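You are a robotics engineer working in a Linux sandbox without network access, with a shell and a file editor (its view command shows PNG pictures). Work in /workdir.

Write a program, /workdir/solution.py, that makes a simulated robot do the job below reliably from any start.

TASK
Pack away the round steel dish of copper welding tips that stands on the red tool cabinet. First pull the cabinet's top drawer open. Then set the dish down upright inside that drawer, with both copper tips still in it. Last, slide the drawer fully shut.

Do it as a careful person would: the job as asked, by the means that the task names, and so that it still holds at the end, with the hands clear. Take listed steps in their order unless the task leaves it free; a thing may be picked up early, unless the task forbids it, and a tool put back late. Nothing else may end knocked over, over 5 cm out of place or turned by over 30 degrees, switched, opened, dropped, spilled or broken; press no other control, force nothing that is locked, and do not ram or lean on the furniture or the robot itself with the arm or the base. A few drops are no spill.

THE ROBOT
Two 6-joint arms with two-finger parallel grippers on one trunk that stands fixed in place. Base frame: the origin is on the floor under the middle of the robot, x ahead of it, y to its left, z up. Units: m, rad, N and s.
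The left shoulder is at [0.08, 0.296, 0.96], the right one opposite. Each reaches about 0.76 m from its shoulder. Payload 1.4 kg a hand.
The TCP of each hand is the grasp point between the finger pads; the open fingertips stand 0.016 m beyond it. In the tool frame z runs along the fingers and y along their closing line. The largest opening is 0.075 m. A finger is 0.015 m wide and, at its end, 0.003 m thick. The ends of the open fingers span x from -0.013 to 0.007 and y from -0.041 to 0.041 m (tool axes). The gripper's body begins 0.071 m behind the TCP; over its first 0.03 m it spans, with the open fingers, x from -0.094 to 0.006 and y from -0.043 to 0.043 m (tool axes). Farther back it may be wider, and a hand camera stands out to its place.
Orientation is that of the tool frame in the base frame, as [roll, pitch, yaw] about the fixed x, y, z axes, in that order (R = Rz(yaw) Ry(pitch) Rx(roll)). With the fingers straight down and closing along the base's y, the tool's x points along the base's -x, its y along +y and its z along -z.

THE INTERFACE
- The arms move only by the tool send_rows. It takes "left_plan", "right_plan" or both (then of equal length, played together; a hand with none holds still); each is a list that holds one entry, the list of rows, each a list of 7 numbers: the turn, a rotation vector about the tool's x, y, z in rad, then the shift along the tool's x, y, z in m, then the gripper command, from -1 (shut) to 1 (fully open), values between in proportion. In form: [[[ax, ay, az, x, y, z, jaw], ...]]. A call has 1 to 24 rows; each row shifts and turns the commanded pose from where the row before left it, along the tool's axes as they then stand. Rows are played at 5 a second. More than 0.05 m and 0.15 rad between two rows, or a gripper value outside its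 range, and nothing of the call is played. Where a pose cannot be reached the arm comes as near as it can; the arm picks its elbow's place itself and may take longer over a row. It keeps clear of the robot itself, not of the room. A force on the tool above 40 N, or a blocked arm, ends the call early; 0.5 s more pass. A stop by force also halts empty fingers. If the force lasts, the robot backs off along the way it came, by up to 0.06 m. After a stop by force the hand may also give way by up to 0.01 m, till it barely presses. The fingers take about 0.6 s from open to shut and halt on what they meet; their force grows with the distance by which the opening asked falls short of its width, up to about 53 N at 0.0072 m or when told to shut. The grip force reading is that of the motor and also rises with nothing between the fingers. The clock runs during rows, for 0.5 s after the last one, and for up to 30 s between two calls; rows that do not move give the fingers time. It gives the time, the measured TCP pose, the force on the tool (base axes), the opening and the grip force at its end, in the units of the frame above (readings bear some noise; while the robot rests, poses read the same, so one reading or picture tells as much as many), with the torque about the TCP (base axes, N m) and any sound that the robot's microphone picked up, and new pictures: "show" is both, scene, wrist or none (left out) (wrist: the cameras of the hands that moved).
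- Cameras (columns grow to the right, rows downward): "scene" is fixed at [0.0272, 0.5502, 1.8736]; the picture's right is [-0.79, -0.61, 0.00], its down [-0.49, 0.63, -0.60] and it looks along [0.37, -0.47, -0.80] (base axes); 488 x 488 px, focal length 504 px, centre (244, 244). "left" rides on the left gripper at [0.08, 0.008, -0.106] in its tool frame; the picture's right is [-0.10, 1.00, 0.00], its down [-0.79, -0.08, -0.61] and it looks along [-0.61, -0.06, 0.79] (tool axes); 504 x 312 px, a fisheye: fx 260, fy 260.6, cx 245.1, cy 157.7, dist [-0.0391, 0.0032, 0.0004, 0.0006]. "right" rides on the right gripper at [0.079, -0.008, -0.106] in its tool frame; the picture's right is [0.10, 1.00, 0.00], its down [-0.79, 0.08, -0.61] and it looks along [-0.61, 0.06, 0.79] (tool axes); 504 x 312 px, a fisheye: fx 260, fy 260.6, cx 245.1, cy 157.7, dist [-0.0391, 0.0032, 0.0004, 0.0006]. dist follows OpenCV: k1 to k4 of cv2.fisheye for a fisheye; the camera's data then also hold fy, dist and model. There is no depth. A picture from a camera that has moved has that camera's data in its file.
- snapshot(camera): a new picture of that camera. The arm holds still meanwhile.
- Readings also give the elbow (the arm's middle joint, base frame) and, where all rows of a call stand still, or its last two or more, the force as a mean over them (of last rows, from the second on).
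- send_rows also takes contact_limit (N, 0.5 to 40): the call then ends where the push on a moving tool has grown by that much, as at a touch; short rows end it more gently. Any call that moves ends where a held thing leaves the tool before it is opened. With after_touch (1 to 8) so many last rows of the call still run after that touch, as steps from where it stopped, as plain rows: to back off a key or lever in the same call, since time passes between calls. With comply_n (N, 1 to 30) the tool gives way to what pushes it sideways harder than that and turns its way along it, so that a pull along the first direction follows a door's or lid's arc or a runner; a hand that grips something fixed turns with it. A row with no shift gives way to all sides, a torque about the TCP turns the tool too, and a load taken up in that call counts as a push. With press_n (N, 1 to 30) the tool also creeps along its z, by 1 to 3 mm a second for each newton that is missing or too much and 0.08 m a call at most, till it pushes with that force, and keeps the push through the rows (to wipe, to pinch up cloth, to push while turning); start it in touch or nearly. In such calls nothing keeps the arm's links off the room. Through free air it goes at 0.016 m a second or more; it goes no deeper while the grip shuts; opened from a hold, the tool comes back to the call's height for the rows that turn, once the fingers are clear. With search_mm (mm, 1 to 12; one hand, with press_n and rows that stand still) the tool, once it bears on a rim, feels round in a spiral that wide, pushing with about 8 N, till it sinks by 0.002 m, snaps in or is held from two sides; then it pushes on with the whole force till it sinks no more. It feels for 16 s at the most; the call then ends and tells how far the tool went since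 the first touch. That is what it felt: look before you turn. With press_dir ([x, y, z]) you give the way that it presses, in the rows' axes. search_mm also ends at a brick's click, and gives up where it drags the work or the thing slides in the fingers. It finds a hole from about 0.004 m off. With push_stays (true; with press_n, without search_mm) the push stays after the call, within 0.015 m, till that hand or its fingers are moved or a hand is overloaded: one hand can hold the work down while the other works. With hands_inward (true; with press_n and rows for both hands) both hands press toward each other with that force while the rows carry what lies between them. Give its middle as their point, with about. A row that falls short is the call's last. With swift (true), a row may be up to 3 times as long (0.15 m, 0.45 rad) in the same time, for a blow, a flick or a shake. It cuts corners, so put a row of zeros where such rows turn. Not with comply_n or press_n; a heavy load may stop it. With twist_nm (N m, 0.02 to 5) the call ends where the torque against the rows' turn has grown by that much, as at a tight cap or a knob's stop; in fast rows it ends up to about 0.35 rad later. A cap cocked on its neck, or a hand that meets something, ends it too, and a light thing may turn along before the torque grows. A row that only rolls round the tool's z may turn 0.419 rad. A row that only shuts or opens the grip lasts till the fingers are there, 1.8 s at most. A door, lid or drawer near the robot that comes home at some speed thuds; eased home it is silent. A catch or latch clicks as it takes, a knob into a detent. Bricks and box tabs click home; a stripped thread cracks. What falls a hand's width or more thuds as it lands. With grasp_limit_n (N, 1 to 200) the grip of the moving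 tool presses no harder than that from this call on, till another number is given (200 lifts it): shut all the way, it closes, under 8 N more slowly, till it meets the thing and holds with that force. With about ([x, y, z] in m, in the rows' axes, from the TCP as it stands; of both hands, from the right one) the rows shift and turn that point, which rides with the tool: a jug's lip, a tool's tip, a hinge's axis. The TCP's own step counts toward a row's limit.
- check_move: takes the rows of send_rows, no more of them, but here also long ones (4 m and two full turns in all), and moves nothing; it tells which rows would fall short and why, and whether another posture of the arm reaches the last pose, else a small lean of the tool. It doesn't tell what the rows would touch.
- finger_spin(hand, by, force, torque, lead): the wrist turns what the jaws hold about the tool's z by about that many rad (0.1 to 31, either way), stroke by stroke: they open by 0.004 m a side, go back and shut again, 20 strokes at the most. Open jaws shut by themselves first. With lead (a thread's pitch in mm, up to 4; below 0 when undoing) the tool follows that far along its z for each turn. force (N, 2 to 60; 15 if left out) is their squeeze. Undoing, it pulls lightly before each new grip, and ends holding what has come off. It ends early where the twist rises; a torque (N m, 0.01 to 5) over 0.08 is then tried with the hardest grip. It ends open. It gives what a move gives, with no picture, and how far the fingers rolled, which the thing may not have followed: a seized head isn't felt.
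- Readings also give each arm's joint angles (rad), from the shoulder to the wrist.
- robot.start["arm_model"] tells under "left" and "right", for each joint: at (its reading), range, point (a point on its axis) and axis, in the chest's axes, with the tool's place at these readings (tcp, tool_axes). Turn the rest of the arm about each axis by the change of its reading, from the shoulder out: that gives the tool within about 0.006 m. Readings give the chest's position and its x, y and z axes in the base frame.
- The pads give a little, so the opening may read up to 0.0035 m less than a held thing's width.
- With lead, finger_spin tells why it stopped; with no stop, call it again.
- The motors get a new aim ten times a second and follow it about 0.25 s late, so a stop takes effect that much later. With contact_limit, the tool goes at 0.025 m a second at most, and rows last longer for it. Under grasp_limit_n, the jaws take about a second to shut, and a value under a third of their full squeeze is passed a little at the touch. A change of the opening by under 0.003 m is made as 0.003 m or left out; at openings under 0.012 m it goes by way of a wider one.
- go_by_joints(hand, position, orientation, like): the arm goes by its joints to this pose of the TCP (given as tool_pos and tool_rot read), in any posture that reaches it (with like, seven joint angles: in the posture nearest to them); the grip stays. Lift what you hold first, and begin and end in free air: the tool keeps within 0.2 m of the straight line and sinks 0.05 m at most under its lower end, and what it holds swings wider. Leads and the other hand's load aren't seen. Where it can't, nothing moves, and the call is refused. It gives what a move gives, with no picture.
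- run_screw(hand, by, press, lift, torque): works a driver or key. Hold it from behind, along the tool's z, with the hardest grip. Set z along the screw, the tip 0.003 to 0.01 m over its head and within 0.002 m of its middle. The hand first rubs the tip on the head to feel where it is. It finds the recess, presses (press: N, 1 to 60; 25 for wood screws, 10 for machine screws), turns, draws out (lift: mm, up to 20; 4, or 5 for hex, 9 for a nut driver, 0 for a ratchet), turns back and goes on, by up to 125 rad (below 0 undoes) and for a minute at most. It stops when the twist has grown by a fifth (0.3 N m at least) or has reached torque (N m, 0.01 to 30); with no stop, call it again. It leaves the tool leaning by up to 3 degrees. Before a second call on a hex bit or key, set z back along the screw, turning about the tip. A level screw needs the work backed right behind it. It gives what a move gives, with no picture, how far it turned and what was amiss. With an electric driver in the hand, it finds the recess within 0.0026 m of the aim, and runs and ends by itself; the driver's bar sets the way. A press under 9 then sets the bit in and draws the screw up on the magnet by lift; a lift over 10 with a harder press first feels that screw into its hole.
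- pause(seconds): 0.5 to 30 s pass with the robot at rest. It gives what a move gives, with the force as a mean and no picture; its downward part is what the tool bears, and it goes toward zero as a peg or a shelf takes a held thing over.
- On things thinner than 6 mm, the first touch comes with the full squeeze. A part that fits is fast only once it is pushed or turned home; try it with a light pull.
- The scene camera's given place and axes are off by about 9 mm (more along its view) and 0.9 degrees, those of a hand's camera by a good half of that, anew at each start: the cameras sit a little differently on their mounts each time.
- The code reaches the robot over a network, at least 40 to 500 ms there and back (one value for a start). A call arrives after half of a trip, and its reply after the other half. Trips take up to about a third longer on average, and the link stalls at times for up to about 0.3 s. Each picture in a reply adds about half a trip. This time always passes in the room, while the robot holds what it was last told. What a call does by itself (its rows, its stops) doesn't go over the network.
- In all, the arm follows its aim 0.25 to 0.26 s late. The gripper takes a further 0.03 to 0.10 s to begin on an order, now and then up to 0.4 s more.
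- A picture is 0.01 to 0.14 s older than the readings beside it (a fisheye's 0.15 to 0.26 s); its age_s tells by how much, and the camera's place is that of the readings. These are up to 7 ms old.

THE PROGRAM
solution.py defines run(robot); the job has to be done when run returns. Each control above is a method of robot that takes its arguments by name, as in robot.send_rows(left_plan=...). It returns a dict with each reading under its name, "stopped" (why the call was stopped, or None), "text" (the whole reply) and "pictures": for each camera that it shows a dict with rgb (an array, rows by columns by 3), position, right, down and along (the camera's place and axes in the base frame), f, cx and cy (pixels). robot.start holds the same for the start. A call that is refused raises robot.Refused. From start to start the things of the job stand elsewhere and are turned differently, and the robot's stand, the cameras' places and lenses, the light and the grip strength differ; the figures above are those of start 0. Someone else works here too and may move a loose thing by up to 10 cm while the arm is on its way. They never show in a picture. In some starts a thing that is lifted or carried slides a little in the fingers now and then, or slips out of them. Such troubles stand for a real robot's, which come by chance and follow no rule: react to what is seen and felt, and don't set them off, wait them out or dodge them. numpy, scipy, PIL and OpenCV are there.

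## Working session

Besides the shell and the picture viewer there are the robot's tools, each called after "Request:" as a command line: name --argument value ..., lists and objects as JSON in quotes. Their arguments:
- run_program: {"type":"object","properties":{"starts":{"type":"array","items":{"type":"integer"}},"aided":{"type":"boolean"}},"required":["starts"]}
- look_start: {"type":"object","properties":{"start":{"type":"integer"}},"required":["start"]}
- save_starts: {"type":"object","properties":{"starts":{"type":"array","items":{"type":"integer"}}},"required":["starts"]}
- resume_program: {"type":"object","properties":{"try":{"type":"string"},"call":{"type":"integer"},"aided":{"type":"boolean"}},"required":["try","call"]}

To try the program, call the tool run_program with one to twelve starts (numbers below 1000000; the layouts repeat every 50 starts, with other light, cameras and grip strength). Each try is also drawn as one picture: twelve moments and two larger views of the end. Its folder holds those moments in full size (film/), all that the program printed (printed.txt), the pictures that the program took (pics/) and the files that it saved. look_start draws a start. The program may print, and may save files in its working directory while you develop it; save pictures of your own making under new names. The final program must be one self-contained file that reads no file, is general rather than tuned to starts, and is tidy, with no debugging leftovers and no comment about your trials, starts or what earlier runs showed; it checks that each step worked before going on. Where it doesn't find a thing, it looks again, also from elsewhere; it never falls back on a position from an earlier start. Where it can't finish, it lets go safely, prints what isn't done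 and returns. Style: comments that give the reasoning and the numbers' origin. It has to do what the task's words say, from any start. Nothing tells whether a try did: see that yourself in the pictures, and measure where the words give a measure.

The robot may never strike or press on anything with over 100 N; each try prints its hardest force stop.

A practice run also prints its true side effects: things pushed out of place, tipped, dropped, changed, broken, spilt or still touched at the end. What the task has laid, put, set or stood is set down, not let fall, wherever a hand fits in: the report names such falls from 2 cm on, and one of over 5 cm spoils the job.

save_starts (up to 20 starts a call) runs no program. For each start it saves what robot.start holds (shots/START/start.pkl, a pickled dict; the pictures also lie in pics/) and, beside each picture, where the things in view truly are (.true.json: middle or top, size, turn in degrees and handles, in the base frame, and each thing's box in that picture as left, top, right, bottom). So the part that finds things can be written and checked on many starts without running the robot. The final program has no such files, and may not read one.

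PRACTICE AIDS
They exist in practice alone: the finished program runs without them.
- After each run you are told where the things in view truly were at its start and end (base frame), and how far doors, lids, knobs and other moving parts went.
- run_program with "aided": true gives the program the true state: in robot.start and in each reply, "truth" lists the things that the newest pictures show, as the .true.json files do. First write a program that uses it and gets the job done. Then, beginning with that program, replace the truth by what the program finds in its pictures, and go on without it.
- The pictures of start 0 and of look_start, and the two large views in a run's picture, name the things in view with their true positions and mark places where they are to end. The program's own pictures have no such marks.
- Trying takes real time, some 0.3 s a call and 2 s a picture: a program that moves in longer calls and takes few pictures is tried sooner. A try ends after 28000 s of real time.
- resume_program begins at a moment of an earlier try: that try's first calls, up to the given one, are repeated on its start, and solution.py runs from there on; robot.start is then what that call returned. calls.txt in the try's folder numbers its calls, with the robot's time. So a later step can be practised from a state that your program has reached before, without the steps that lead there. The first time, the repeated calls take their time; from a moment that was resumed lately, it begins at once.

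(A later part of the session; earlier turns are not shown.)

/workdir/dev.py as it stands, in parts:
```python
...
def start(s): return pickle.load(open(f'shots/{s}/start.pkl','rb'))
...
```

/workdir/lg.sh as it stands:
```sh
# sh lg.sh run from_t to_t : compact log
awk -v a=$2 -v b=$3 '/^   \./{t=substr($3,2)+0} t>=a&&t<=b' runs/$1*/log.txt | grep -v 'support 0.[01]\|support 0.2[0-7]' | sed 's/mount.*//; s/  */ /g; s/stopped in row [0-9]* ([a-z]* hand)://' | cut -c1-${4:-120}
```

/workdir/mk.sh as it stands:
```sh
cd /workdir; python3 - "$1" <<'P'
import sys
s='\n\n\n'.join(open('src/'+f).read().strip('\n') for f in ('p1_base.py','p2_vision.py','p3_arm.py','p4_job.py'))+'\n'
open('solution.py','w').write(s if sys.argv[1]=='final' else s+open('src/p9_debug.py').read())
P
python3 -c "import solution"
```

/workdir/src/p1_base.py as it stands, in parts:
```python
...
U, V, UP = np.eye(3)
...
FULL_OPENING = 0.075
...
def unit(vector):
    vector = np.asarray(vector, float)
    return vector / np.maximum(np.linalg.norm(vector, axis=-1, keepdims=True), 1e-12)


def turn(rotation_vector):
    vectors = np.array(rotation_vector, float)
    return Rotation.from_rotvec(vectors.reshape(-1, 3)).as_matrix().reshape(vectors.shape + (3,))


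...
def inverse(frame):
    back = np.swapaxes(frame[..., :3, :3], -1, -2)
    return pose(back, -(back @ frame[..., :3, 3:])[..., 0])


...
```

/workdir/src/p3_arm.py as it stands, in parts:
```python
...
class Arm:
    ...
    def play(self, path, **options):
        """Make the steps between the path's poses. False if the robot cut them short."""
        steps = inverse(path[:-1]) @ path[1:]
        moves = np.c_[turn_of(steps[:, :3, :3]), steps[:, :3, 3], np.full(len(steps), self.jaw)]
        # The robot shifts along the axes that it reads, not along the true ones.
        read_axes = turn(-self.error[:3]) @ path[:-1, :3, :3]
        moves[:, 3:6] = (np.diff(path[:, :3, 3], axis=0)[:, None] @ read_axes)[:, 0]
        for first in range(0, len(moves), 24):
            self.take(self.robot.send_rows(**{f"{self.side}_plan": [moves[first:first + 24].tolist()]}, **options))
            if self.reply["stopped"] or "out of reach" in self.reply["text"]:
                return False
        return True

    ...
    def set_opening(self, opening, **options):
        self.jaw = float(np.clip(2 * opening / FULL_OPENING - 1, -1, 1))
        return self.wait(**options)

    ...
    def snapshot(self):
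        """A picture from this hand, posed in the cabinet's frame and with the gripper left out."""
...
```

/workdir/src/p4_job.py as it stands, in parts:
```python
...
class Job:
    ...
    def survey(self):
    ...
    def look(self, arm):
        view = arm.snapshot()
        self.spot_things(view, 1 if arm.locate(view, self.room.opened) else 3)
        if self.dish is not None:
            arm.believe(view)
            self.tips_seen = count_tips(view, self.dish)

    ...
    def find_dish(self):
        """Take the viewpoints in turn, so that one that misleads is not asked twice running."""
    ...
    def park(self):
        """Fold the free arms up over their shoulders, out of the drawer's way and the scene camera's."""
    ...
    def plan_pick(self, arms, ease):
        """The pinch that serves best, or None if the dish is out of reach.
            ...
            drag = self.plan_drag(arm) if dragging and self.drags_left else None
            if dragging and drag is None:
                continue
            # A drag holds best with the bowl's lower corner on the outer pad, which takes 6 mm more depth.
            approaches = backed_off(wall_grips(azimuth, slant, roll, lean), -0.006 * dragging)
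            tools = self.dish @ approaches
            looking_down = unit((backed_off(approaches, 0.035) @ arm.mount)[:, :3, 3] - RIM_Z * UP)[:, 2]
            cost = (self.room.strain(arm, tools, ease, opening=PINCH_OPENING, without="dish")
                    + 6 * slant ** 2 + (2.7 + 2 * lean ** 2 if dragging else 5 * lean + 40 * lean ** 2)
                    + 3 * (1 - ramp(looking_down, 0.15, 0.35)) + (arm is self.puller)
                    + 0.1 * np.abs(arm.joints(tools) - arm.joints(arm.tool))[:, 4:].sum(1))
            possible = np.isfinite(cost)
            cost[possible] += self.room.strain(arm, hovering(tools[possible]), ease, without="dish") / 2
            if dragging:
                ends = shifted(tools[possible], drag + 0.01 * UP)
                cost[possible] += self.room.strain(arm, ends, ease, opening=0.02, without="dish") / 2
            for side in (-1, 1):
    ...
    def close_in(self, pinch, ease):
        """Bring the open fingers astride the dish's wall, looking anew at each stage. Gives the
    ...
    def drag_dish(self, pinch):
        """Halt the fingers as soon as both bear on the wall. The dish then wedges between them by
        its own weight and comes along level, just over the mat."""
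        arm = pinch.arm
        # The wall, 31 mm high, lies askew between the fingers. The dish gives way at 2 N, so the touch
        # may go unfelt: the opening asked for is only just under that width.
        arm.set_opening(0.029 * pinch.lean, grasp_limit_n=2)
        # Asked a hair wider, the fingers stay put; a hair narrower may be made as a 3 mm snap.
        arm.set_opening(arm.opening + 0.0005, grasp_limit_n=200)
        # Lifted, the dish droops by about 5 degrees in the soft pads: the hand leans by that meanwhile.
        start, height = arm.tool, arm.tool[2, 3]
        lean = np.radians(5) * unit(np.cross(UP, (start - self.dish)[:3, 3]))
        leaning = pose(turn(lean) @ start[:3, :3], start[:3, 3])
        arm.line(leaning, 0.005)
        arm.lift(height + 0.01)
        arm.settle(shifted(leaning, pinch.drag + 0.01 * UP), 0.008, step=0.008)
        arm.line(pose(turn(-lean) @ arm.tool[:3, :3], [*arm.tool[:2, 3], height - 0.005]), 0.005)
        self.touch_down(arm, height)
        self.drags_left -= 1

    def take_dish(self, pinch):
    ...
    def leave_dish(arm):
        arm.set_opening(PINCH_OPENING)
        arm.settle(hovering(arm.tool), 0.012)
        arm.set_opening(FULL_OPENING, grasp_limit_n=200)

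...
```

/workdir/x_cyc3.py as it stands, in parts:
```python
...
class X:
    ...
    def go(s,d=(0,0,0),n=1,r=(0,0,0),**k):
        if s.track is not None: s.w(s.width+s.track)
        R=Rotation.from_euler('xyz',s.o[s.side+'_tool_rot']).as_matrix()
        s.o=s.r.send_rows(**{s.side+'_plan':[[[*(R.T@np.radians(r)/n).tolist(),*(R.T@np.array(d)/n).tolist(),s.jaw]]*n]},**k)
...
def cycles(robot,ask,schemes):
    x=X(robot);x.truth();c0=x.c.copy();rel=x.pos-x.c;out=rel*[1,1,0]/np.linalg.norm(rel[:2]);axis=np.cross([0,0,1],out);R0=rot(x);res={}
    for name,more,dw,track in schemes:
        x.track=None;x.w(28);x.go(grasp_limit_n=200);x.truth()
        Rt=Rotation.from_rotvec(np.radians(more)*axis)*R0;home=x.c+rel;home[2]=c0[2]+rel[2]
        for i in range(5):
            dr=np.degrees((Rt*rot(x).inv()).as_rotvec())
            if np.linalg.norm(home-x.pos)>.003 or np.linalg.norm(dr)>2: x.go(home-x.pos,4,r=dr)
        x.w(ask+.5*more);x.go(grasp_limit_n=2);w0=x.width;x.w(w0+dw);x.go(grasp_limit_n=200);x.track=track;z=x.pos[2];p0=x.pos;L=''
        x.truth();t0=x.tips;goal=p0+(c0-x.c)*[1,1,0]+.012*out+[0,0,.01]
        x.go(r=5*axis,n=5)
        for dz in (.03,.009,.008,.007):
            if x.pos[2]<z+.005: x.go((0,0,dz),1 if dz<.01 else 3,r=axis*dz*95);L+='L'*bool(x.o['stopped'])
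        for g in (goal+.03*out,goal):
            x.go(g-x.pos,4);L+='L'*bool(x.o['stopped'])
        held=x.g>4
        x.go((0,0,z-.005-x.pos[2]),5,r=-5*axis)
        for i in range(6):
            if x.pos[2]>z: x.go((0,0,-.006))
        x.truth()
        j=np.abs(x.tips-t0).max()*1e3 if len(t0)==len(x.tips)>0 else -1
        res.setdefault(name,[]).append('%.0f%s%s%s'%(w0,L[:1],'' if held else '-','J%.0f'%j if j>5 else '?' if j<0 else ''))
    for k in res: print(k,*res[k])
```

Request:
resume_program --try "069_start514" --call 30 --aided true

```text
start 514: the program crashed; ended at 667 s after 472 calls; force stops 0; side effects: tip was pushed out of place; sander was pushed out of place; tip was pushed out of place; cabinet drawer6 is still touched; picture: runs/081_start514/film.png
truly, at the start (base frame, m): top tool cabinet drawer middle [0.814, 0.206, 0.872], slid to 0.0 (shut 0.0, open 0.375); steel parts dish middle [0.768, 0.18, 0.981], turned -45.0 degrees; parts bin middle [0.368, 0.65, 0.86], turned -49.0 degrees; sanding block middle [0.658, 0.332, 0.975], turned 45.0 degrees
truly, at the end (base frame, m): top tool cabinet drawer middle [0.621, 0.013, 0.872], slid to 0.2726 (shut 0.0, open 0.375); steel parts dish middle [0.639, 0.326, 0.981], turned -128.0 degrees; top tool cabinet drawer inside top [0.685, 0.077, 0.852], turned -45.0 degrees; third tool cabinet drawer middle [0.814, 0.206, 0.685], slid to 0.0 (shut 0.0, open 0.375); ink pad middle [1.001, 0.314, 0.966], turned -45.0 degrees; fourth tool cabinet drawer middle [0.814, 0.206, 0.592], slid to 0.0 (shut 0.0, open 0.375); rubber stamp middle [1.107, 0.236, 0.999], turned -45.0 degrees
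truly, parts that move: top tool cabinet drawer slides from 0 (shut) to 375 (open) mm: 0 at the start, 0 to 272.7 on the way, 272.6 at the end; third tool cabinet drawer slides from 0 (shut) to 375 (open) mm: 0 at the start, 0 to 0 on the way, 0 at the end; fourth tool cabinet drawer slides from 0 (shut) to 375 (open) mm: 0 at the start, 0 to 0 on the way, 0 at the end
Traceback (most recent call last):
  File "solution.py", line 47, in run
    def run(robot): cycles(robot,13.6,[("fix",-3,.5,None),("track",-3,.8,.8),("big",7,.5,None),("bigtrack",7,.8,.8)]*14)
                    ~~~~~~^^^^^^^^^^^^^^^^^^^^^^^^^^^^^^^^^^^^^^^^^^^^^^^^^^^^^^^^^^^^^^^^^^^^^^^^^^^^^^^^^^^^^^^^^^^^^^
  File "solution.py", line 31, in cycles
    if np.linalg.norm(home-x.pos)>.003 or np.linalg.norm(dr)>2: x.go(home-x.pos,4,r=dr)
                                                                ~~~~^^^^^^^^^^^^^^^^^^^
  File "solution.py", line 16, in go
    s.o=s.r.send_rows(**{s.side+'_plan':[[[*(R.T@np.radians(r)/n).tolist(),*(R.T@np.array(d)/n).tolist(),s.jaw]]*n]},**k)
        ~~~~~~~~~~~~~^^^^^^^^^^^^^^^^^^^^^^^^^^^^^^^^^^^^^^^^^^^^^^^^^^^^^^^^^^^^^^^^^^^^^^^^^^^^^^^^^^^^^^^^^^^^^^^^^^^^
Refused: row 1 steps farther than a row can; nothing moved
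```

```bash
cd /workdir && python3 - <<'E'
s=open('x_cyc3.py').read()
s=s.replace("        Rt=Rot","        if np.linalg.norm(x.c-c0)>.06: print('drift',x.c-c0,name);break\n        Rt=Rot")
s=s.replace("+.012*out+","+.004*out+").replace("            if np.linalg.norm(home-x.pos)>.003 or np.linalg.norm(dr)>2: x.go(home-x.pos,4,r=dr)","            if np.linalg.norm(home-x.pos)>.003 or np.linalg.norm(dr)>2.5: x.go(.7*(home-x.pos),4,r=.6*dr)")
s=s.replace("'%.0f%s%s%s'%(w0,","'%.0f%s%s%s'%(w0,")
open('x_cyc3.py','w').write(s)
E
cp x_cyc3.py solution.py; echo 'def run(robot): cycles(robot,13.6,[("fix",-3,.5,None),("track",-3,.8,.8),("big",7,.5,None),("bigtrack",7,.8,.8)]*14)' >> solution.py
```

```text
(no output)
```

Request:
resume_program --try "069_start514" --call 30 --aided true

```text
start 514: the program ran to its end; ended at 305 s after 190 calls; force stops 1, the hardest at 40 N; side effects: tip dish is still touched; cabinet drawer6 is still touched; picture: runs/082_start514/film.png
truly, at the start (base frame, m): top tool cabinet drawer middle [0.814, 0.206, 0.872], slid to 0.0 (shut 0.0, open 0.375); steel parts dish middle [0.768, 0.18, 0.981], turned -45.0 degrees; parts bin middle [0.368, 0.65, 0.86], turned -49.0 degrees; sanding block middle [0.658, 0.332, 0.975], turned 45.0 degrees
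truly, at the end (base frame, m): top tool cabinet drawer middle [0.622, 0.014, 0.872], slid to 0.2713 (shut 0.0, open 0.375); steel parts dish middle [0.697, 0.228, 0.981], turned -32.0 degrees; new contact tip middle [0.67, 0.183, 0.977], turned -58.0 degrees; new contact tip middle [0.655, 0.192, 0.977], turned -55.0 degrees; sanding block middle [0.656, 0.334, 0.975], turned 43.0 degrees; ink pad middle [1.001, 0.314, 0.966], turned -45.0 degrees; third tool cabinet drawer middle [0.814, 0.206, 0.685], slid to 0.0 (shut 0.0, open 0.375); rubber stamp middle [1.107, 0.236, 0.999], turned -45.0 degrees; fourth tool cabinet drawer middle [0.814, 0.206, 0.592], slid to 0.0 (shut 0.0, open 0.375)
truly, parts that move: top tool cabinet drawer slides from 0 (shut) to 375 (open) mm: 0 at the start, 0 to 271.3 on the way, 271.3 at the end; third tool cabinet drawer slides from 0 (shut) to 375 (open) mm: 0 at the start, 0 to 0 on the way, 0 at the end; fourth tool cabinet drawer slides from 0 (shut) to 375 (open) mm: 0 at the start, 0 to 0 on the way, 0 at the end
drift [-0.071  0.048  0.   ] track
fix 13-J17 14 10-J43
track 10J20 11-J13
big 20 17-J14
bigtrack 19 17-J19
```

```bash
cd /workdir && sh mk.sh && cat > drv1.py <<'E'
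import sys
s=open('solution.py').read()
a="(2.7 + 2 * lean ** 2 if dragging else 5 * lean + 40 * lean ** 2)"
assert a in s
s=s.replace(a,"(300*(lean-LEAN[0])**2 if dragging else np.inf)")
a="        steps = inverse(path[:-1]) @ path[1:]\n        moves"
s=s.replace(a,"        if TRACK[0] is not None: self.jaw=2*(self.opening+TRACK[0])/FULL_OPENING-1\n"+a)
a="        arm.set_opening(arm.opening + 0.0005, grasp_limit_n=200)\n"
s=s.replace(a,a+"        TRACK[0]=MODE[0];W0[0]=arm.opening\n")
s=s.replace("        self.drags_left -= 1\n","        TRACK[0]=None\n")
s+='''
LEAN=[0];TRACK=[None];MODE=[None];W0=[0]
_pd=Job.plan_drag
def _pd2(j,a):
    d=_pd(j,a)
    return d if d is None else unit(d)*.016
Job.plan_drag=_pd2
def _tr(j,a):
    t=j.robot.snapshot(camera=a.side)['truth'];t=t['things'] if isinstance(t,dict) else t
    d=[x for x in t if 'dish' in x['name']][0];c=np.array(d['centre'])
    return c,np.array([turn(-np.radians(d['yaw'])*UP)@(x['centre']-c) for x in t if 'tip' in x['name']]),[x['tilt'] for x in t if 'tip' in x['name']]
def _stow(j):
    import builtins;j.find_dish();out=[]
    S=%s
    k0=int(j.robot.start['left_contact_force'][0]*10+j.robot.start['left_contact_force'][1]*10)
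    for k in range(8):
        name,le,MODE[0]=S[(k+k0)%%len(S)];LEAN[0]=np.radians(le)
        try: p=j.plan_pick(j.arms[:1],.012)
        except Exception: break
        if p is None: break
        arm,p=p.arm,j.close_in(p,.012)
        if p:
            c0,t0,r0=_tr(j,arm);j.drag_dish(p);c1,t1,r1=_tr(j,arm)
            J=np.abs(t1-t0).max()*1e3 if len(t0)==len(t1)>0 else -1
            out.append('%%s t%%d w%%.0f d%%.0f J%%.0f%%s;'%%(name,arm.reply['time'],W0[0]*1e3,np.linalg.norm(c1-c0)*1e3,J,'ROLL' if J>=0 and np.abs(np.subtract(r0,r1)).max()>25 else ''))
        if arm.jaw<1: j.leave_dish(arm);j.look(arm)
        if j.dish is None: j.find_dish()
    builtins.print(*out);j.set_down=True
Job.stow_dish=_stow
def _op(j): j.survey();j.park();j.room.opened=0.0
Job.open_drawer=_op;Job.shut_drawer=lambda j:None;Job.plan_set_down=lambda *a:(0,None)
'''%sys.argv[1]
open('solution.py','w').write(s)
E
python3 drv1.py "[('fix',18,None),('trk',18,.0008),('big',33,None),('bigtrk',33,.0008)]" && python3 -c "import solution"
```

```text
(no output)
```

Request:
run_program --starts '[523]' --aided true

```text
start 523: the program ran to its end; ended at 338 s after 323 calls; force stops 0; side effects: none; picture: runs/083_start523/film.png
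truly, at the start (base frame, m): top tool cabinet drawer middle [0.673, 0.206, 0.872], slid to 0.0 (shut 0.0, open 0.375); steel parts dish middle [0.703, 0.103, 0.981], turned -45.0 degrees; sanding block middle [0.516, 0.332, 0.975], turned 45.0 degrees; new contact tip middle [0.689, 0.117, 0.977], turned -45.0 degrees; new contact tip middle [0.717, 0.089, 0.977], turned -45.0 degrees; second tool cabinet drawer middle [0.673, 0.206, 0.779], slid to 0.0 (shut 0.0, open 0.375); third tool cabinet drawer middle [0.673, 0.206, 0.685], slid to 0.0 (shut 0.0, open 0.375); vice handle middle [0.698, -0.603, 0.928], turned to 0.0 degrees (shut 0.0, open 8640.0); ink pad middle [0.936, 0.238, 0.966], turned -45.0 degrees
truly, at the end (base frame, m): top tool cabinet drawer middle [0.673, 0.206, 0.872], slid to 0.0 (shut 0.0, open 0.375); steel parts dish middle [0.668, 0.128, 0.981], turned -45.0 degrees; new contact tip middle [0.659, 0.14, 0.977], turned -46.0 degrees; new contact tip middle [0.676, 0.117, 0.977], turned -47.0 degrees; sanding block middle [0.516, 0.332, 0.975], turned 45.0 degrees; second tool cabinet drawer middle [0.673, 0.206, 0.779], slid to 0.0 (shut 0.0, open 0.375); ink pad middle [0.936, 0.238, 0.966], turned -45.0 degrees; third tool cabinet drawer middle [0.673, 0.206, 0.685], slid to 0.0 (shut 0.0, open 0.375)
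truly, parts that move: top tool cabinet drawer slides from 0 (shut) to 375 (open) mm: 0 at the start, 0 to 0 on the way, 0 at the end; second tool cabinet drawer slides from 0 (shut) to 375 (open) mm: 0 at the start, 0 to 0 on the way, 0 at the end; third tool cabinet drawer slides from 0 (shut) to 375 (open) mm: 0 at the start, 0 to 0 on the way, 0 at the end; vice handle turns from 0 (shut) to 8640 (open) degrees: 0 at the start, 0 to 0 on the way, 0 at the end; fourth tool cabinet drawer slides from 0 (shut) to 375 (open) mm: 0 at the start, 0 to 0 on the way, 0 at the end
trk t46 w10 d6 J3; big t90 w16 d9 J1; bigtrk t128 w16 d5 J1; fix t170 w9 d1 J1; trk t214 w9 d3 J2; big t254 w16 d10 J1; bigtrk t294 w16 d14 J1; fix t332 w9 d4 J1;
Done: the dish stands in the shut top drawer with both tips in it.
```

```bash
cd /workdir && sh lg.sh 083_start523 28 47 110 | grep -v 'fit_dish' | tail -22; sh lg.sh 083_start523 72 91 110 | grep -v 'fit_dish' | tail -22; grep plan_pick runs/083*/log.txt | head -4
```

```text
 . l t29 d [ 10 -18 -27] at [ 90 -21 991] F [0 0 1] w28.4 g0 x0.1 sl 18 
 . l t30 d [ 1 -2 -6] at [ 90 -23 989] F [-5 8 -3] w28.4 g0 x0.1 sl 18 
 . l t30 d [ 0 0 -3] at [ 91 -25 984] F [-4 7 -2] w28.4 g0 x0.1 sl 18 
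 . l t32 d [0 0 0] at [ 93 -25 983] F [ 3 -6 4] w9.6 g4 x1.1 sl 16 
TRUTH open 0.0000 dish [ 110 -100 981] 0 tip [112 -81 978] 0 tip [ 108 -120 978] 0
 . l t33 d [0 0 0] at [ 93 -25 983] F [ 4 -6 5] w9.6 g4 x0.2 sl 16 
 . l t35 d [0 0 0] at [ 93 -22 982] F [ 2 -5 4] w9.6 g5 x0.1 sl 30 
 . l t36 d [-1 2 30] at [ 92 -21 984] F [ 2 -4 -2] w9.9 g5 x0.1 sl 30 
 . l t37 d [0 1 9] at [ 89 -17 1002] F [-1 2 -3] w11.2 g0 x0.6 sl 31 
TRUTH open 0.0000 dish [ 111 -100 981] 0 tip [112 -81 977] 0 tip [ 110 -118 977] 0
 . l t39 d [ 2 8 -9] at [ 92 -15 1000] F [-2 3 -2] w10.9 g0 x0.4 sl 30 
 . l t40 d [-1 6 -7] at [ 92 -12 998] F [-4 5 -3] w10.9 g1 x0.1 sl 30 
 . l t41 d [ 0 0 -20] at [ 92 -13 997] F [-4 6 -2] w10.9 g0 x0.1 sl 28 
 . l t42 d [ 0 0 -7] at [ 93 -15 993] F [ 1 -2 3] w11.2 g1 x-0.0 sl 28 
 . l t43 d [ 0 0 -5] at [ 94 -18 988] F [ 3 -5 4] w11.2 g1 x0.1 sl 28 
 . l t44 d [ 0 0 -4] at [ 95 -20 984] F [ 4 -9 3] w11.2 g1 x0.1 sl 28 
 . l t44 d [ 0 0 -4] at [ 96 -20 983] F [ 6 -10 5] w11.2 g1 x-0.0 sl 27 
 . l t45 d [ 0 0 -4] at [ 96 -20 980] F [ 4 -9 6] w11.2 g1 x0.1 sl 27 
 . l t46 d [ 0 0 -4] at [ 96 -19 976] F [ 3 -5 4] w11.2 g1 x0.1 sl 28 
RELEASE
TRUTH open 0.0000 dish [110 -97 986] 7 tip [110 -78 980] 7 tip [ 107 -115 985] 7
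 . l t74 d [0 0 0] at [ 91 -2 978] F [-2 2 0] w15.8 g1 x0.8 sl 24 
TRUTH open 0.0000 dish [106 -89 981] 0 tip [107 -71 978] 0 tip [ 105 -106 978] 0
 . l t75 d [0 0 0] at [ 91 -2 978] F [-2 3 -2] w15.8 g1 x0.2 sl 25 
 . l t77 d [0 0 0] at [ 93 -2 978] F [ 1 -2 3] w16.8 g6 x0.1 sl 27 
 . l t78 d [-2 2 30] at [ 90 2 980] F [ 3 -4 -4] w17.2 g6 x-0.0 sl 27 
 . l t79 d [0 1 8] at [ 88 4 981] F [ 1 -1 -5] w17.2 g8 x0.1 sl 28 
 . l t80 d [0 0 8] at [ 87 8 982] F [ 7 -9 -2] w17.2 g8 x0.1 sl 28 
 . l t81 d [0 0 6] at [ 85 10 984] F [ 4 -5 -4] w17.2 g8 x0.1 sl 28 
TRUTH open 0.0000 dish [101 -77 983] 2 tip [100 -58 980] 2 tip [100 -93 979] 2
 . l t82 d [5 4 5] at [ 88 14 993] F [ 7 -9 0] w17.2 g7 x0.1 sl 27 
 . l t83 d [ 0 0 -19] at [ 90 16 986] F [-2 3 -3] w17.2 g9 x0.1 sl 24 
 . l t84 d [ 0 0 -4] at [ 90 16 985] F [-1 2 -2] w17.2 g8 x0.1 sl 24 
 . l t85 d [ 0 0 -4] at [ 91 15 983] F [1 0 0] w17.2 g8 x-0.0 sl 24 
 . l t86 d [ 0 0 -4] at [ 91 14 982] F [ 1 -1 0] w17.2 g8 x0.1 sl 24 
 . l t86 d [ 0 0 -4] at [ 92 13 980] F [ 1 -1 0] w17.2 g7 x0.1 sl 24 
 . l t87 d [ 0 0 -4] at [ 93 12 980] F [ 2 -3 0] w17.2 g6 x0.1 sl 24 
 . l t88 d [ 0 0 -4] at [ 93 11 979] F [ 1 -1 1] w17.2 g7 x-0.0 sl 24 
 . l t89 d [ 0 0 -4] at [ 94 10 978] F [0 2 1] w17.2 g6 x0.1 sl 24 
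 . l t90 d [ 0 0 -4] at [ 94 9 978] F [1 0 2] w17.2 g7 x0.1 sl 24 
 . l t90 d [ 0 0 -4] at [ 95 9 977] F [2 0 3] w17.2 g7 x0.1 sl 24 
RELEASE
TRUTH open 0.0000 dish [109 -79 982] 2 tip [110 -61 978] 2 tip [107 -96 979] 2
plan_pick ('left', 'r65.1 z28.6 az97 flare36.0 twist6.2 slant-10.4 roll-1', 'DRAG[-2 16]')
plan_pick ('left', 'r65.1 z28.6 az97 flare36.0 twist6.2 slant-10.4 roll-1', 'DRAG[-1 16]')
plan_pick ('left', 'r64.5 z29.1 az116 flare48.0 twist2.7 slant33.0 roll-1', 'DRAG[-1 16]')
plan_pick ('left', 'r63.8 z28.4 az98 flare51.0 twist4.2 slant0.8 roll-1', 'DRAG[-1 16]')
```

```bash
cd /workdir && sh mk.sh && sed -i 's/unit(d)\*.016/unit(d)*.025/' drv1.py && python3 drv1.py "[('fix',24,None),('trk',24,.0008),('big',36,None),('bigtrk',36,.0008)]" && python3 -c "import solution"
```

```text
(no output)
```

Request:
run_program --starts '[523,519,513,500,504,509,35,36]' --aided true

```text
start 523: the program ran to its end; ended at 236 s after 219 calls; force stops 0; side effects: none; picture: runs/084_start523/film.png
truly, at the start (base frame, m): top tool cabinet drawer middle [0.673, 0.206, 0.872], slid to 0.0 (shut 0.0, open 0.375); steel parts dish middle [0.703, 0.103, 0.981], turned -45.0 degrees; sanding block middle [0.516, 0.332, 0.975], turned 45.0 degrees; new contact tip middle [0.689, 0.117, 0.977], turned -45.0 degrees; new contact tip middle [0.717, 0.089, 0.977], turned -45.0 degrees; second tool cabinet drawer middle [0.673, 0.206, 0.779], slid to 0.0 (shut 0.0, open 0.375); third tool cabinet drawer middle [0.673, 0.206, 0.685], slid to 0.0 (shut 0.0, open 0.375); vice handle middle [0.698, -0.603, 0.928], turned to 0.0 degrees (shut 0.0, open 8640.0); ink pad middle [0.936, 0.238, 0.966], turned -45.0 degrees
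truly, at the end (base frame, m): top tool cabinet drawer middle [0.673, 0.206, 0.872], slid to 0.0 (shut 0.0, open 0.375); steel parts dish middle [0.647, 0.153, 0.981], turned -48.0 degrees; new contact tip middle [0.639, 0.166, 0.977], turned -48.0 degrees; sanding block middle [0.516, 0.332, 0.975], turned 45.0 degrees; new contact tip middle [0.659, 0.141, 0.977], turned -48.0 degrees; second tool cabinet drawer middle [0.673, 0.206, 0.779], slid to 0.0 (shut 0.0, open 0.375); ink pad middle [0.936, 0.238, 0.966], turned -45.0 degrees; third tool cabinet drawer middle [0.673, 0.206, 0.685], slid to 0.0 (shut 0.0, open 0.375)
truly, parts that move: top tool cabinet drawer slides from 0 (shut) to 375 (open) mm: 0 at the start, 0 to 0 on the way, 0 at the end; second tool cabinet drawer slides from 0 (shut) to 375 (open) mm: 0 at the start, 0 to 0 on the way, 0 at the end; third tool cabinet drawer slides from 0 (shut) to 375 (open) mm: 0 at the start, 0 to 0 on the way, 0 at the end; vice handle turns from 0 (shut) to 8640 (open) degrees: 0 at the start, 0 to 0 on the way, 0 at the end; fourth tool cabinet drawer slides from 0 (shut) to 375 (open) mm: 0 at the start, 0 to 0 on the way, 0 at the end
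trk t46 w16 d20 J1; big t93 w19 d19 J1; bigtrk t133 w18 d23 J1; fix t174 w11 d12 J3; trk t209 w12 d2 J1;
Done: the dish stands in the shut top drawer with both tips in it.

start 519: the program ran to its end; ended at 226 s after 219 calls; force stops 0; side effects: none; picture: runs/084_start519/film.png
truly, at the start (base frame, m): top tool cabinet drawer middle [0.708, 0.171, 0.872], slid to 0.0 (shut 0.0, open 0.375); steel parts dish middle [0.731, 0.075, 0.981], turned -45.0 degrees; sanding block middle [0.552, 0.297, 0.975], turned 45.0 degrees; new contact tip middle [0.717, 0.089, 0.977], turned -45.0 degrees; new contact tip middle [0.745, 0.061, 0.977], turned -45.0 degrees; second tool cabinet drawer middle [0.708, 0.171, 0.779], slid to 0.0 (shut 0.0, open 0.375); third tool cabinet drawer middle [0.708, 0.171, 0.685], slid to 0.0 (shut 0.0, open 0.375); parts bin middle [0.262, 0.614, 0.86], turned -49.0 degrees
truly, at the end (base frame, m): top tool cabinet drawer middle [0.708, 0.171, 0.872], slid to 0.0 (shut 0.0, open 0.375); steel parts dish middle [0.666, 0.117, 0.981], turned -54.0 degrees; new contact tip middle [0.646, 0.138, 0.977], turned -59.0 degrees; new contact tip middle [0.657, 0.111, 0.977], turned -59.0 degrees; sanding block middle [0.552, 0.297, 0.975], turned 45.0 degrees; second tool cabinet drawer middle [0.708, 0.171, 0.779], slid to 0.0 (shut 0.0, open 0.375); ink pad middle [0.964, 0.209, 0.966], turned -45.0 degrees; third tool cabinet drawer middle [0.708, 0.171, 0.685], slid to 0.0 (shut 0.0, open 0.375)
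truly, parts that move: top tool cabinet drawer slides from 0 (shut) to 375 (open) mm: 0 at the start, 0 to 0 on the way, 0 at the end; second tool cabinet drawer slides from 0 (shut) to 375 (open) mm: 0 at the start, 0 to 0 on the way, 0 at the end; third tool cabinet drawer slides from 0 (shut) to 375 (open) mm: 0 at the start, 0 to 0 on the way, 0 at the end; fourth tool cabinet drawer slides from 0 (shut) to 375 (open) mm: 0 at the start, 0 to 0 on the way, 0 at the end
trk t51 w14 d19 J2; big t92 w19 d26 J1; bigtrk t137 w19 d16 J16; fix t175 w12 d10 J2; trk t216 w12 d13 J2;
Done: the dish stands in the shut top drawer with both tips in it.

start 513: the program ran to its end; ended at 227 s after 177 calls; force stops 0; side effects: none; picture: runs/084_start513/film.png
truly, at the start (base frame, m): top tool cabinet drawer middle [0.743, 0.135, 0.872], slid to 0.0 (shut 0.0, open 0.375); steel parts dish middle [0.796, 0.117, 0.981], turned -45.0 degrees; sanding block middle [0.587, 0.262, 0.975], turned 45.0 degrees; parts bin middle [0.297, 0.579, 0.86], turned -49.0 degrees
truly, at the end (base frame, m): top tool cabinet drawer middle [0.743, 0.135, 0.872], slid to 0.0 (shut 0.0, open 0.375); steel parts dish middle [0.746, 0.134, 0.981], turned -46.0 degrees; new contact tip middle [0.707, 0.157, 0.977], turned -51.0 degrees; new contact tip middle [0.721, 0.132, 0.977], turned -46.0 degrees; sanding block middle [0.587, 0.262, 0.975], turned 45.0 degrees; second tool cabinet drawer middle [0.743, 0.135, 0.779], slid to 0.0 (shut 0.0, open 0.375); third tool cabinet drawer middle [0.743, 0.135, 0.685], slid to 0.0 (shut 0.0, open 0.375); ink pad middle [1.03, 0.252, 0.966], turned -45.0 degrees
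truly, parts that move: top tool cabinet drawer slides from 0 (shut) to 375 (open) mm: 0 at the start, 0 to 0 on the way, 0 at the end; second tool cabinet drawer slides from 0 (shut) to 375 (open) mm: 0 at the start, 0 to 0 on the way, 0 at the end; third tool cabinet drawer slides from 0 (shut) to 375 (open) mm: 0 at the start, 0 to 0 on the way, 0 at the end; fourth tool cabinet drawer slides from 0 (shut) to 375 (open) mm: 0 at the start, 0 to 0 on the way, 0 at the end
trk t52 w17 d17 J63; big t97 w20 d28 J1;
Done: the dish stands in the shut top drawer with both tips in it.

start 500: the program ran to its end; ended at 250 s after 215 calls; force stops 0; side effects: none; picture: runs/084_start500/film.png
truly, at the start (base frame, m): top tool cabinet drawer middle [0.708, 0.241, 0.872], slid to 0.0 (shut 0.0, open 0.375); steel parts dish middle [0.74, 0.203, 0.981], turned -45.0 degrees; sanding block middle [0.552, 0.368, 0.975], turned 45.0 degrees; second tool cabinet drawer middle [0.708, 0.241, 0.779], slid to 0.0 (shut 0.0, open 0.375); vice handle middle [0.733, -0.568, 0.928], turned to 0.0 degrees (shut 0.0, open 8640.0); new contact tip middle [0.726, 0.217, 0.977], turned -45.0 degrees; parts bin middle [0.262, 0.685, 0.86], turned -49.0 degrees
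truly, at the end (base frame, m): top tool cabinet drawer middle [0.708, 0.241, 0.872], slid to 0.0 (shut 0.0, open 0.375); steel parts dish middle [0.639, 0.258, 0.981], turned -3.0 degrees; new contact tip middle [0.621, 0.26, 0.977], turned -3.0 degrees; new contact tip middle [0.655, 0.258, 0.977], turned -3.0 degrees; sanding block middle [0.552, 0.368, 0.975], turned 45.0 degrees; second tool cabinet drawer middle [0.708, 0.241, 0.779], slid to 0.0 (shut 0.0, open 0.375); third tool cabinet drawer middle [0.708, 0.241, 0.685], slid to 0.0 (shut 0.0, open 0.375)
truly, parts that move: top tool cabinet drawer slides from 0 (shut) to 375 (open) mm: 0 at the start, 0 to 0 on the way, 0 at the end; second tool cabinet drawer slides from 0 (shut) to 375 (open) mm: 0 at the start, 0 to 0 on the way, 0 at the end; vice handle turns from 0 (shut) to 8640 (open) degrees: 0 at the start, 0 to 0 on the way, 0 at the end; third tool cabinet drawer slides from 0 (shut) to 375 (open) mm: 0 at the start, 0 to 0 on the way, 0 at the end; fourth tool cabinet drawer slides from 0 (shut) to 375 (open) mm: 0 at the start, 0 to 0 on the way, 0 at the end
fix t55 w16 d27 J1; trk t99 w18 d25 J2; big t147 w21 d22 J1; bigtrk t192 w22 d20 J1; fix t238 w16 d23 J1;
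Done: the dish stands in the shut top drawer with both tips in it.

start 504: the program ran to its end; ended at 370 s after 306 calls; force stops 0; side effects: none; picture: runs/084_start504/film.png
truly, at the start (base frame, m): top tool cabinet drawer middle [0.743, 0.206, 0.872], slid to 0.0 (shut 0.0, open 0.375); steel parts dish middle [0.772, 0.105, 0.981], turned -45.0 degrees; sanding block middle [0.587, 0.332, 0.975], turned 45.0 degrees; parts bin middle [0.297, 0.65, 0.86], turned -49.0 degrees
truly, at the end (base frame, m): top tool cabinet drawer middle [0.743, 0.206, 0.872], slid to 0.0 (shut 0.0, open 0.375); steel parts dish middle [0.733, 0.162, 0.981], turned -43.0 degrees; sanding block middle [0.587, 0.332, 0.975], turned 45.0 degrees; new contact tip middle [0.718, 0.174, 0.977], turned -44.0 degrees; new contact tip middle [0.735, 0.15, 0.977], turned -47.0 degrees; second tool cabinet drawer middle [0.743, 0.206, 0.779], slid to 0.0 (shut 0.0, open 0.375); third tool cabinet drawer middle [0.743, 0.206, 0.685], slid to 0.0 (shut 0.0, open 0.375); ink pad middle [1.006, 0.239, 0.966], turned -45.0 degrees
truly, parts that move: top tool cabinet drawer slides from 0 (shut) to 375 (open) mm: 0 at the start, 0 to 0 on the way, 0 at the end; second tool cabinet drawer slides from 0 (shut) to 375 (open) mm: 0 at the start, 0 to 0 on the way, 0 at the end; third tool cabinet drawer slides from 0 (shut) to 375 (open) mm: 0 at the start, 0 to 0 on the way, 0 at the end; fourth tool cabinet drawer slides from 0 (shut) to 375 (open) mm: 0 at the start, 0 to 0 on the way, 0 at the end
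fix t57 w16 d21 J1; big t129 w18 d16 J1; bigtrk t178 w18 d18 J2; fix t228 w12 d14 J1; trk t278 w12 d17 J1; big t317 w19 d0 J0; bigtrk t362 w16 d11 J1;
Done: the dish stands in the shut top drawer with both tips in it.

start 509: the program ran to its end; ended at 74 s after 55 calls; force stops 0; side effects: none; picture: runs/084_start509/film.png
truly, at the start (base frame, m): top tool cabinet drawer middle [0.814, 0.206, 0.872], slid to 0.0 (shut 0.0, open 0.375); steel parts dish middle [0.787, 0.161, 0.981], turned -45.0 degrees; parts bin middle [0.368, 0.65, 0.86], turned -49.0 degrees; sanding block middle [0.658, 0.332, 0.975], turned 45.0 degrees
truly, at the end (base frame, m): top tool cabinet drawer middle [0.814, 0.206, 0.872], slid to 0.0 (shut 0.0, open 0.375); steel parts dish middle [0.788, 0.156, 0.981], turned -52.0 degrees; new contact tip middle [0.776, 0.172, 0.977], turned -52.0 degrees; sanding block middle [0.658, 0.332, 0.975], turned 45.0 degrees; new contact tip middle [0.8, 0.14, 0.977], turned -52.0 degrees; second tool cabinet drawer middle [0.814, 0.206, 0.779], slid to 0.0 (shut 0.0, open 0.375); ink pad middle [1.02, 0.295, 0.966], turned -45.0 degrees; third tool cabinet drawer middle [0.814, 0.206, 0.685], slid to 0.0 (shut 0.0, open 0.375)
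truly, parts that move: top tool cabinet drawer slides from 0 (shut) to 375 (open) mm: 0 at the start, 0 to 0 on the way, 0 at the end; second tool cabinet drawer slides from 0 (shut) to 375 (open) mm: 0 at the start, 0 to 0 on the way, 0 at the end; third tool cabinet drawer slides from 0 (shut) to 375 (open) mm: 0 at the start, 0 to 0 on the way, 0 at the end; fourth tool cabinet drawer slides from 0 (shut) to 375 (open) mm: 0 at the start, 0 to 0 on the way, 0 at the end
trk t45 w18 d5 J1;
Done: the dish stands in the shut top drawer with both tips in it.

start 35: the program ran to its end; ended at 343 s after 278 calls; force stops 0; side effects: none; picture: runs/084_start35/film.png
truly, at the start (base frame, m): top tool cabinet drawer middle [0.673, 0.206, 0.872], slid to 0.0 (shut 0.0, open 0.375); steel parts dish middle [0.716, 0.179, 0.981], turned -45.0 degrees; sanding block middle [0.516, 0.332, 0.975], turned 45.0 degrees; new contact tip middle [0.702, 0.193, 0.977], turned -45.0 degrees; new contact tip middle [0.73, 0.165, 0.977], turned -45.0 degrees; second tool cabinet drawer middle [0.673, 0.206, 0.779], slid to 0.0 (shut 0.0, open 0.375); third tool cabinet drawer middle [0.673, 0.206, 0.685], slid to 0.0 (shut 0.0, open 0.375); vice handle middle [0.698, -0.603, 0.928], turned to 0.0 degrees (shut 0.0, open 8640.0)
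truly, at the end (base frame, m): top tool cabinet drawer middle [0.673, 0.206, 0.872], slid to 0.0 (shut 0.0, open 0.375); steel parts dish middle [0.626, 0.176, 0.981], turned -62.0 degrees; new contact tip middle [0.617, 0.193, 0.977], turned -62.0 degrees; sanding block middle [0.516, 0.332, 0.975], turned 45.0 degrees; new contact tip middle [0.632, 0.16, 0.977], turned -63.0 degrees; second tool cabinet drawer middle [0.673, 0.206, 0.779], slid to 0.0 (shut 0.0, open 0.375); third tool cabinet drawer middle [0.673, 0.206, 0.685], slid to 0.0 (shut 0.0, open 0.375)
truly, parts that move: top tool cabinet drawer slides from 0 (shut) to 375 (open) mm: 0 at the start, 0 to 0 on the way, 0 at the end; second tool cabinet drawer slides from 0 (shut) to 375 (open) mm: 0 at the start, 0 to 0 on the way, 0 at the end; third tool cabinet drawer slides from 0 (shut) to 375 (open) mm: 0 at the start, 0 to 0 on the way, 0 at the end; vice handle turns from 0 (shut) to 8640 (open) degrees: 0 at the start, 0 to 0 on the way, 0 at the end; fourth tool cabinet drawer slides from 0 (shut) to 375 (open) mm: 0 at the start, 0 to 0 on the way, 0 at the end
fix t45 w12 d1 J1; trk t94 w16 d16 J0; bigtrk t169 w19 d19 J1; fix t219 w11 d21 J1; trk t265 w14 d19 J1; bigtrk t336 w18 d19 J1;
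Done: the dish stands in the shut top drawer with both tips in it.

start 36: the program ran to its end; ended at 286 s after 239 calls; force stops 0; side effects: none; picture: runs/084_start36/film.png
truly, at the start (base frame, m): top tool cabinet drawer middle [0.673, 0.206, 0.872], slid to 0.0 (shut 0.0, open 0.375); steel parts dish middle [0.7, 0.106, 0.981], turned -45.0 degrees; sanding block middle [0.516, 0.332, 0.975], turned 45.0 degrees; new contact tip middle [0.686, 0.12, 0.977], turned -45.0 degrees; new contact tip middle [0.714, 0.092, 0.977], turned -45.0 degrees; second tool cabinet drawer middle [0.673, 0.206, 0.779], slid to 0.0 (shut 0.0, open 0.375); third tool cabinet drawer middle [0.673, 0.206, 0.685], slid to 0.0 (shut 0.0, open 0.375); vice handle middle [0.698, -0.603, 0.928], turned to 0.0 degrees (shut 0.0, open 8640.0)
truly, at the end (base frame, m): top tool cabinet drawer middle [0.673, 0.206, 0.872], slid to 0.0 (shut 0.0, open 0.375); steel parts dish middle [0.622, 0.175, 0.981], turned -40.0 degrees; new contact tip middle [0.605, 0.186, 0.977], turned -43.0 degrees; sanding block middle [0.516, 0.332, 0.975], turned 45.0 degrees; new contact tip middle [0.627, 0.168, 0.977], turned -31.0 degrees; second tool cabinet drawer middle [0.673, 0.206, 0.779], slid to 0.0 (shut 0.0, open 0.375); third tool cabinet drawer middle [0.673, 0.206, 0.685], slid to 0.0 (shut 0.0, open 0.375); ink pad middle [0.933, 0.24, 0.966], turned -45.0 degrees
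truly, parts that move: top tool cabinet drawer slides from 0 (shut) to 375 (open) mm: 0 at the start, 0 to 0 on the way, 0 at the end; second tool cabinet drawer slides from 0 (shut) to 375 (open) mm: 0 at the start, 0 to 0 on the way, 0 at the end; third tool cabinet drawer slides from 0 (shut) to 375 (open) mm: 0 at the start, 0 to 0 on the way, 0 at the end; vice handle turns from 0 (shut) to 8640 (open) degrees: 0 at the start, 0 to 0 on the way, 0 at the end; fourth tool cabinet drawer slides from 0 (shut) to 375 (open) mm: 0 at the start, 0 to 0 on the way, 0 at the end
fix t51 w17 d16 J6; trk t96 w18 d6 J2; big t148 w20 d23 J1; bigtrk t193 w16 d19 J3; fix t238 w13 d16 J1; trk t279 w14 d18 J1;
Done: the dish stands in the shut top drawer with both tips in it.
```

```bash
cd /workdir && sh lg.sh 084_start513 32 52 105 | grep -v 'fit_dish\|locate' | sed 's/open 0.0000//' | tail -22; echo; sh lg.sh 084_start519 120 137 105 | grep -v 'fit_dish\|locate' | sed 's/open 0.0000//'| tail -20
```

```text
 . l t32 d [ 7 -26 -23] at [ 133 -31 1019] F [-7 11 1] w28.4 g1 x0.1 sl 4 
 . l t33 d [ -2 4 -32] at [132 -29 989] F [ 3 -3 5] w28.4 g1 x0.2 sl 3 
 . l t34 d [-1 2 -2] at [131 -30 996] F [-5 9 2] w28.2 g0 x0.2 sl 2 
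 . l t35 d [-1 3 -9] at [130 -27 987] F [ 4 -7 7] w28.4 g0 x0.2 sl 3 
TRUTH  dish [188 -47 984] 4 tip [187 -27 979] 4 tip [188 -66 982] 4
 . l t37 d [0 0 0] at [129 -24 982] F [ 3 -4 6] w16.5 g2 x1.1 sl 3 
TRUTH  dish [185 -41 992] 16 tip [172 1 975] 16 tip [176 -45 988] 16
 . l t38 d [0 0 0] at [129 -25 982] F [ 3 -4 6] w16.7 g1 x0.4 sl 3 
 . l t40 d [0 0 0] at [127 -24 975] F [ 5 -9 6] w16.5 g2 x0.2 sl 12 
 . l t41 d [-1 2 36] at [125 -22 986] F [-3 4 -1] w16.5 g1 x0.2 sl 13 
 . l t42 d [0 0 5] at [125 -22 988] F [ 0 -1 1] w16.5 g1 x0.1 sl 13 
TRUTH  dish [190 -44 987] 8 tip [172 -1 977] 8 tip [179 -45 982] 8
 . l t44 d [-11 18 4] at [116 -5 996] F [ 7 -10 3] w16.5 g1 x0.4 sl 18 
 . l t45 d [ 0 0 -19] at [115 -3 997] F [-4 5 1] w16.5 g1 x0.1 sl 15 
 . l t46 d [ 0 0 -7] at [116 -5 997] F [ 0 -2 4] w16.5 g1 x0.1 sl 15 
 . l t47 d [ 0 0 -7] at [116 -7 993] F [ 2 -2 4] w16.5 g2 x0.2 sl 15 
 . l t48 d [ 0 0 -5] at [114 -5 982] F [ 2 -3 5] w16.5 g1 x0.1 sl 15 
 . l t49 d [ 0 0 -4] at [114 -6 983] F [ 4 -6 6] w16.5 g0 x0.2 sl 15 
 . l t50 d [ 0 0 -4] at [114 -6 983] F [ 5 -7 8] w16.5 g0 x0.1 sl 15 
 . l t51 d [ 0 0 -4] at [115 -6 983] F [ 2 -4 8] w16.5 g0 x0.2 sl 15 
 . l t52 d [ 0 0 -4] at [115 -6 984] F [ 3 -5 8] w16.5 g0 x0.1 sl 15 

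TRUTH  dish [100 -45 981] 0 tip [ 98 -15 978] 0 tip [ 91 -44 978] 0
 . l t123 d [0 0 0] at [ 81 65 980] F [ 3 -3 0] w19.0 g4 x0.2 sl 38 
 . l t124 d [0 0 0] at [ 82 67 978] F [ 3 -3 1] w19.8 g6 x0.1 sl 39 
 . l t126 d [-2 3 32] at [ 77 73 982] F [ 4 -5 -4] w19.8 g8 x0.1 sl 40 
 . l t127 d [0 1 8] at [ 77 75 990] F [ 3 -4 -3] w19.8 g8 x-0.0 sl 40 
TRUTH  dish [ 95 -37 992] 1 tip [ 93 -6 988] 1 tip [ 85 -35 988] 1
 . l t128 d [ 3 15 0] at [ 78 91 986] F [ 3 -6 -2] w19.8 g9 x0.2 sl 40 
 . l t129 d [ 0 0 -11] at [ 76 93 988] F [-2 4 -4] w19.8 g8 x0.1 sl 38 
 . l t130 d [ 0 0 -4] at [ 76 93 986] F [-1 1 -3] w19.8 g8 x0.1 sl 38 
 . l t131 d [ 0 0 -4] at [ 77 92 985] F [-4 5 -3] w19.8 g8 x-0.0 sl 38 
 . l t132 d [ 0 0 -4] at [ 77 91 983] F [0 0 0] w19.8 g8 x0.1 sl 38 
 . l t132 d [ 0 0 -4] at [ 79 90 982] F [1 0 0] w19.8 g7 x0.1 sl 38 
 . l t133 d [ 0 0 -4] at [ 79 89 980] F [-1 1 0] w19.8 g7 x0.1 sl 38 
 . l t134 d [ 0 0 -4] at [ 80 88 979] F [ 1 -1 0] w19.8 g7 x-0.0 sl 38 
 . l t135 d [ 0 0 -4] at [ 80 88 978] F [-1 1 1] w19.8 g7 x0.1 sl 37 
 . l t136 d [ 0 0 -4] at [ 80 86 978] F [ 3 -2 2] w19.8 g7 x0.1 sl 37 
 . l t136 d [ 0 0 -4] at [ 82 86 977] F [1 1 2] w19.8 g7 x0.1 sl 37 
 . l t137 d [ 0 0 -4] at [ 82 84 977] F [-1 0 1] w19.8 g7 x0.1 sl 37 
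RELEASE
TRUTH  dish [100 -28 982] 1 tip [ 99 3 978] 1 tip [ 91 -26 978] 1
```

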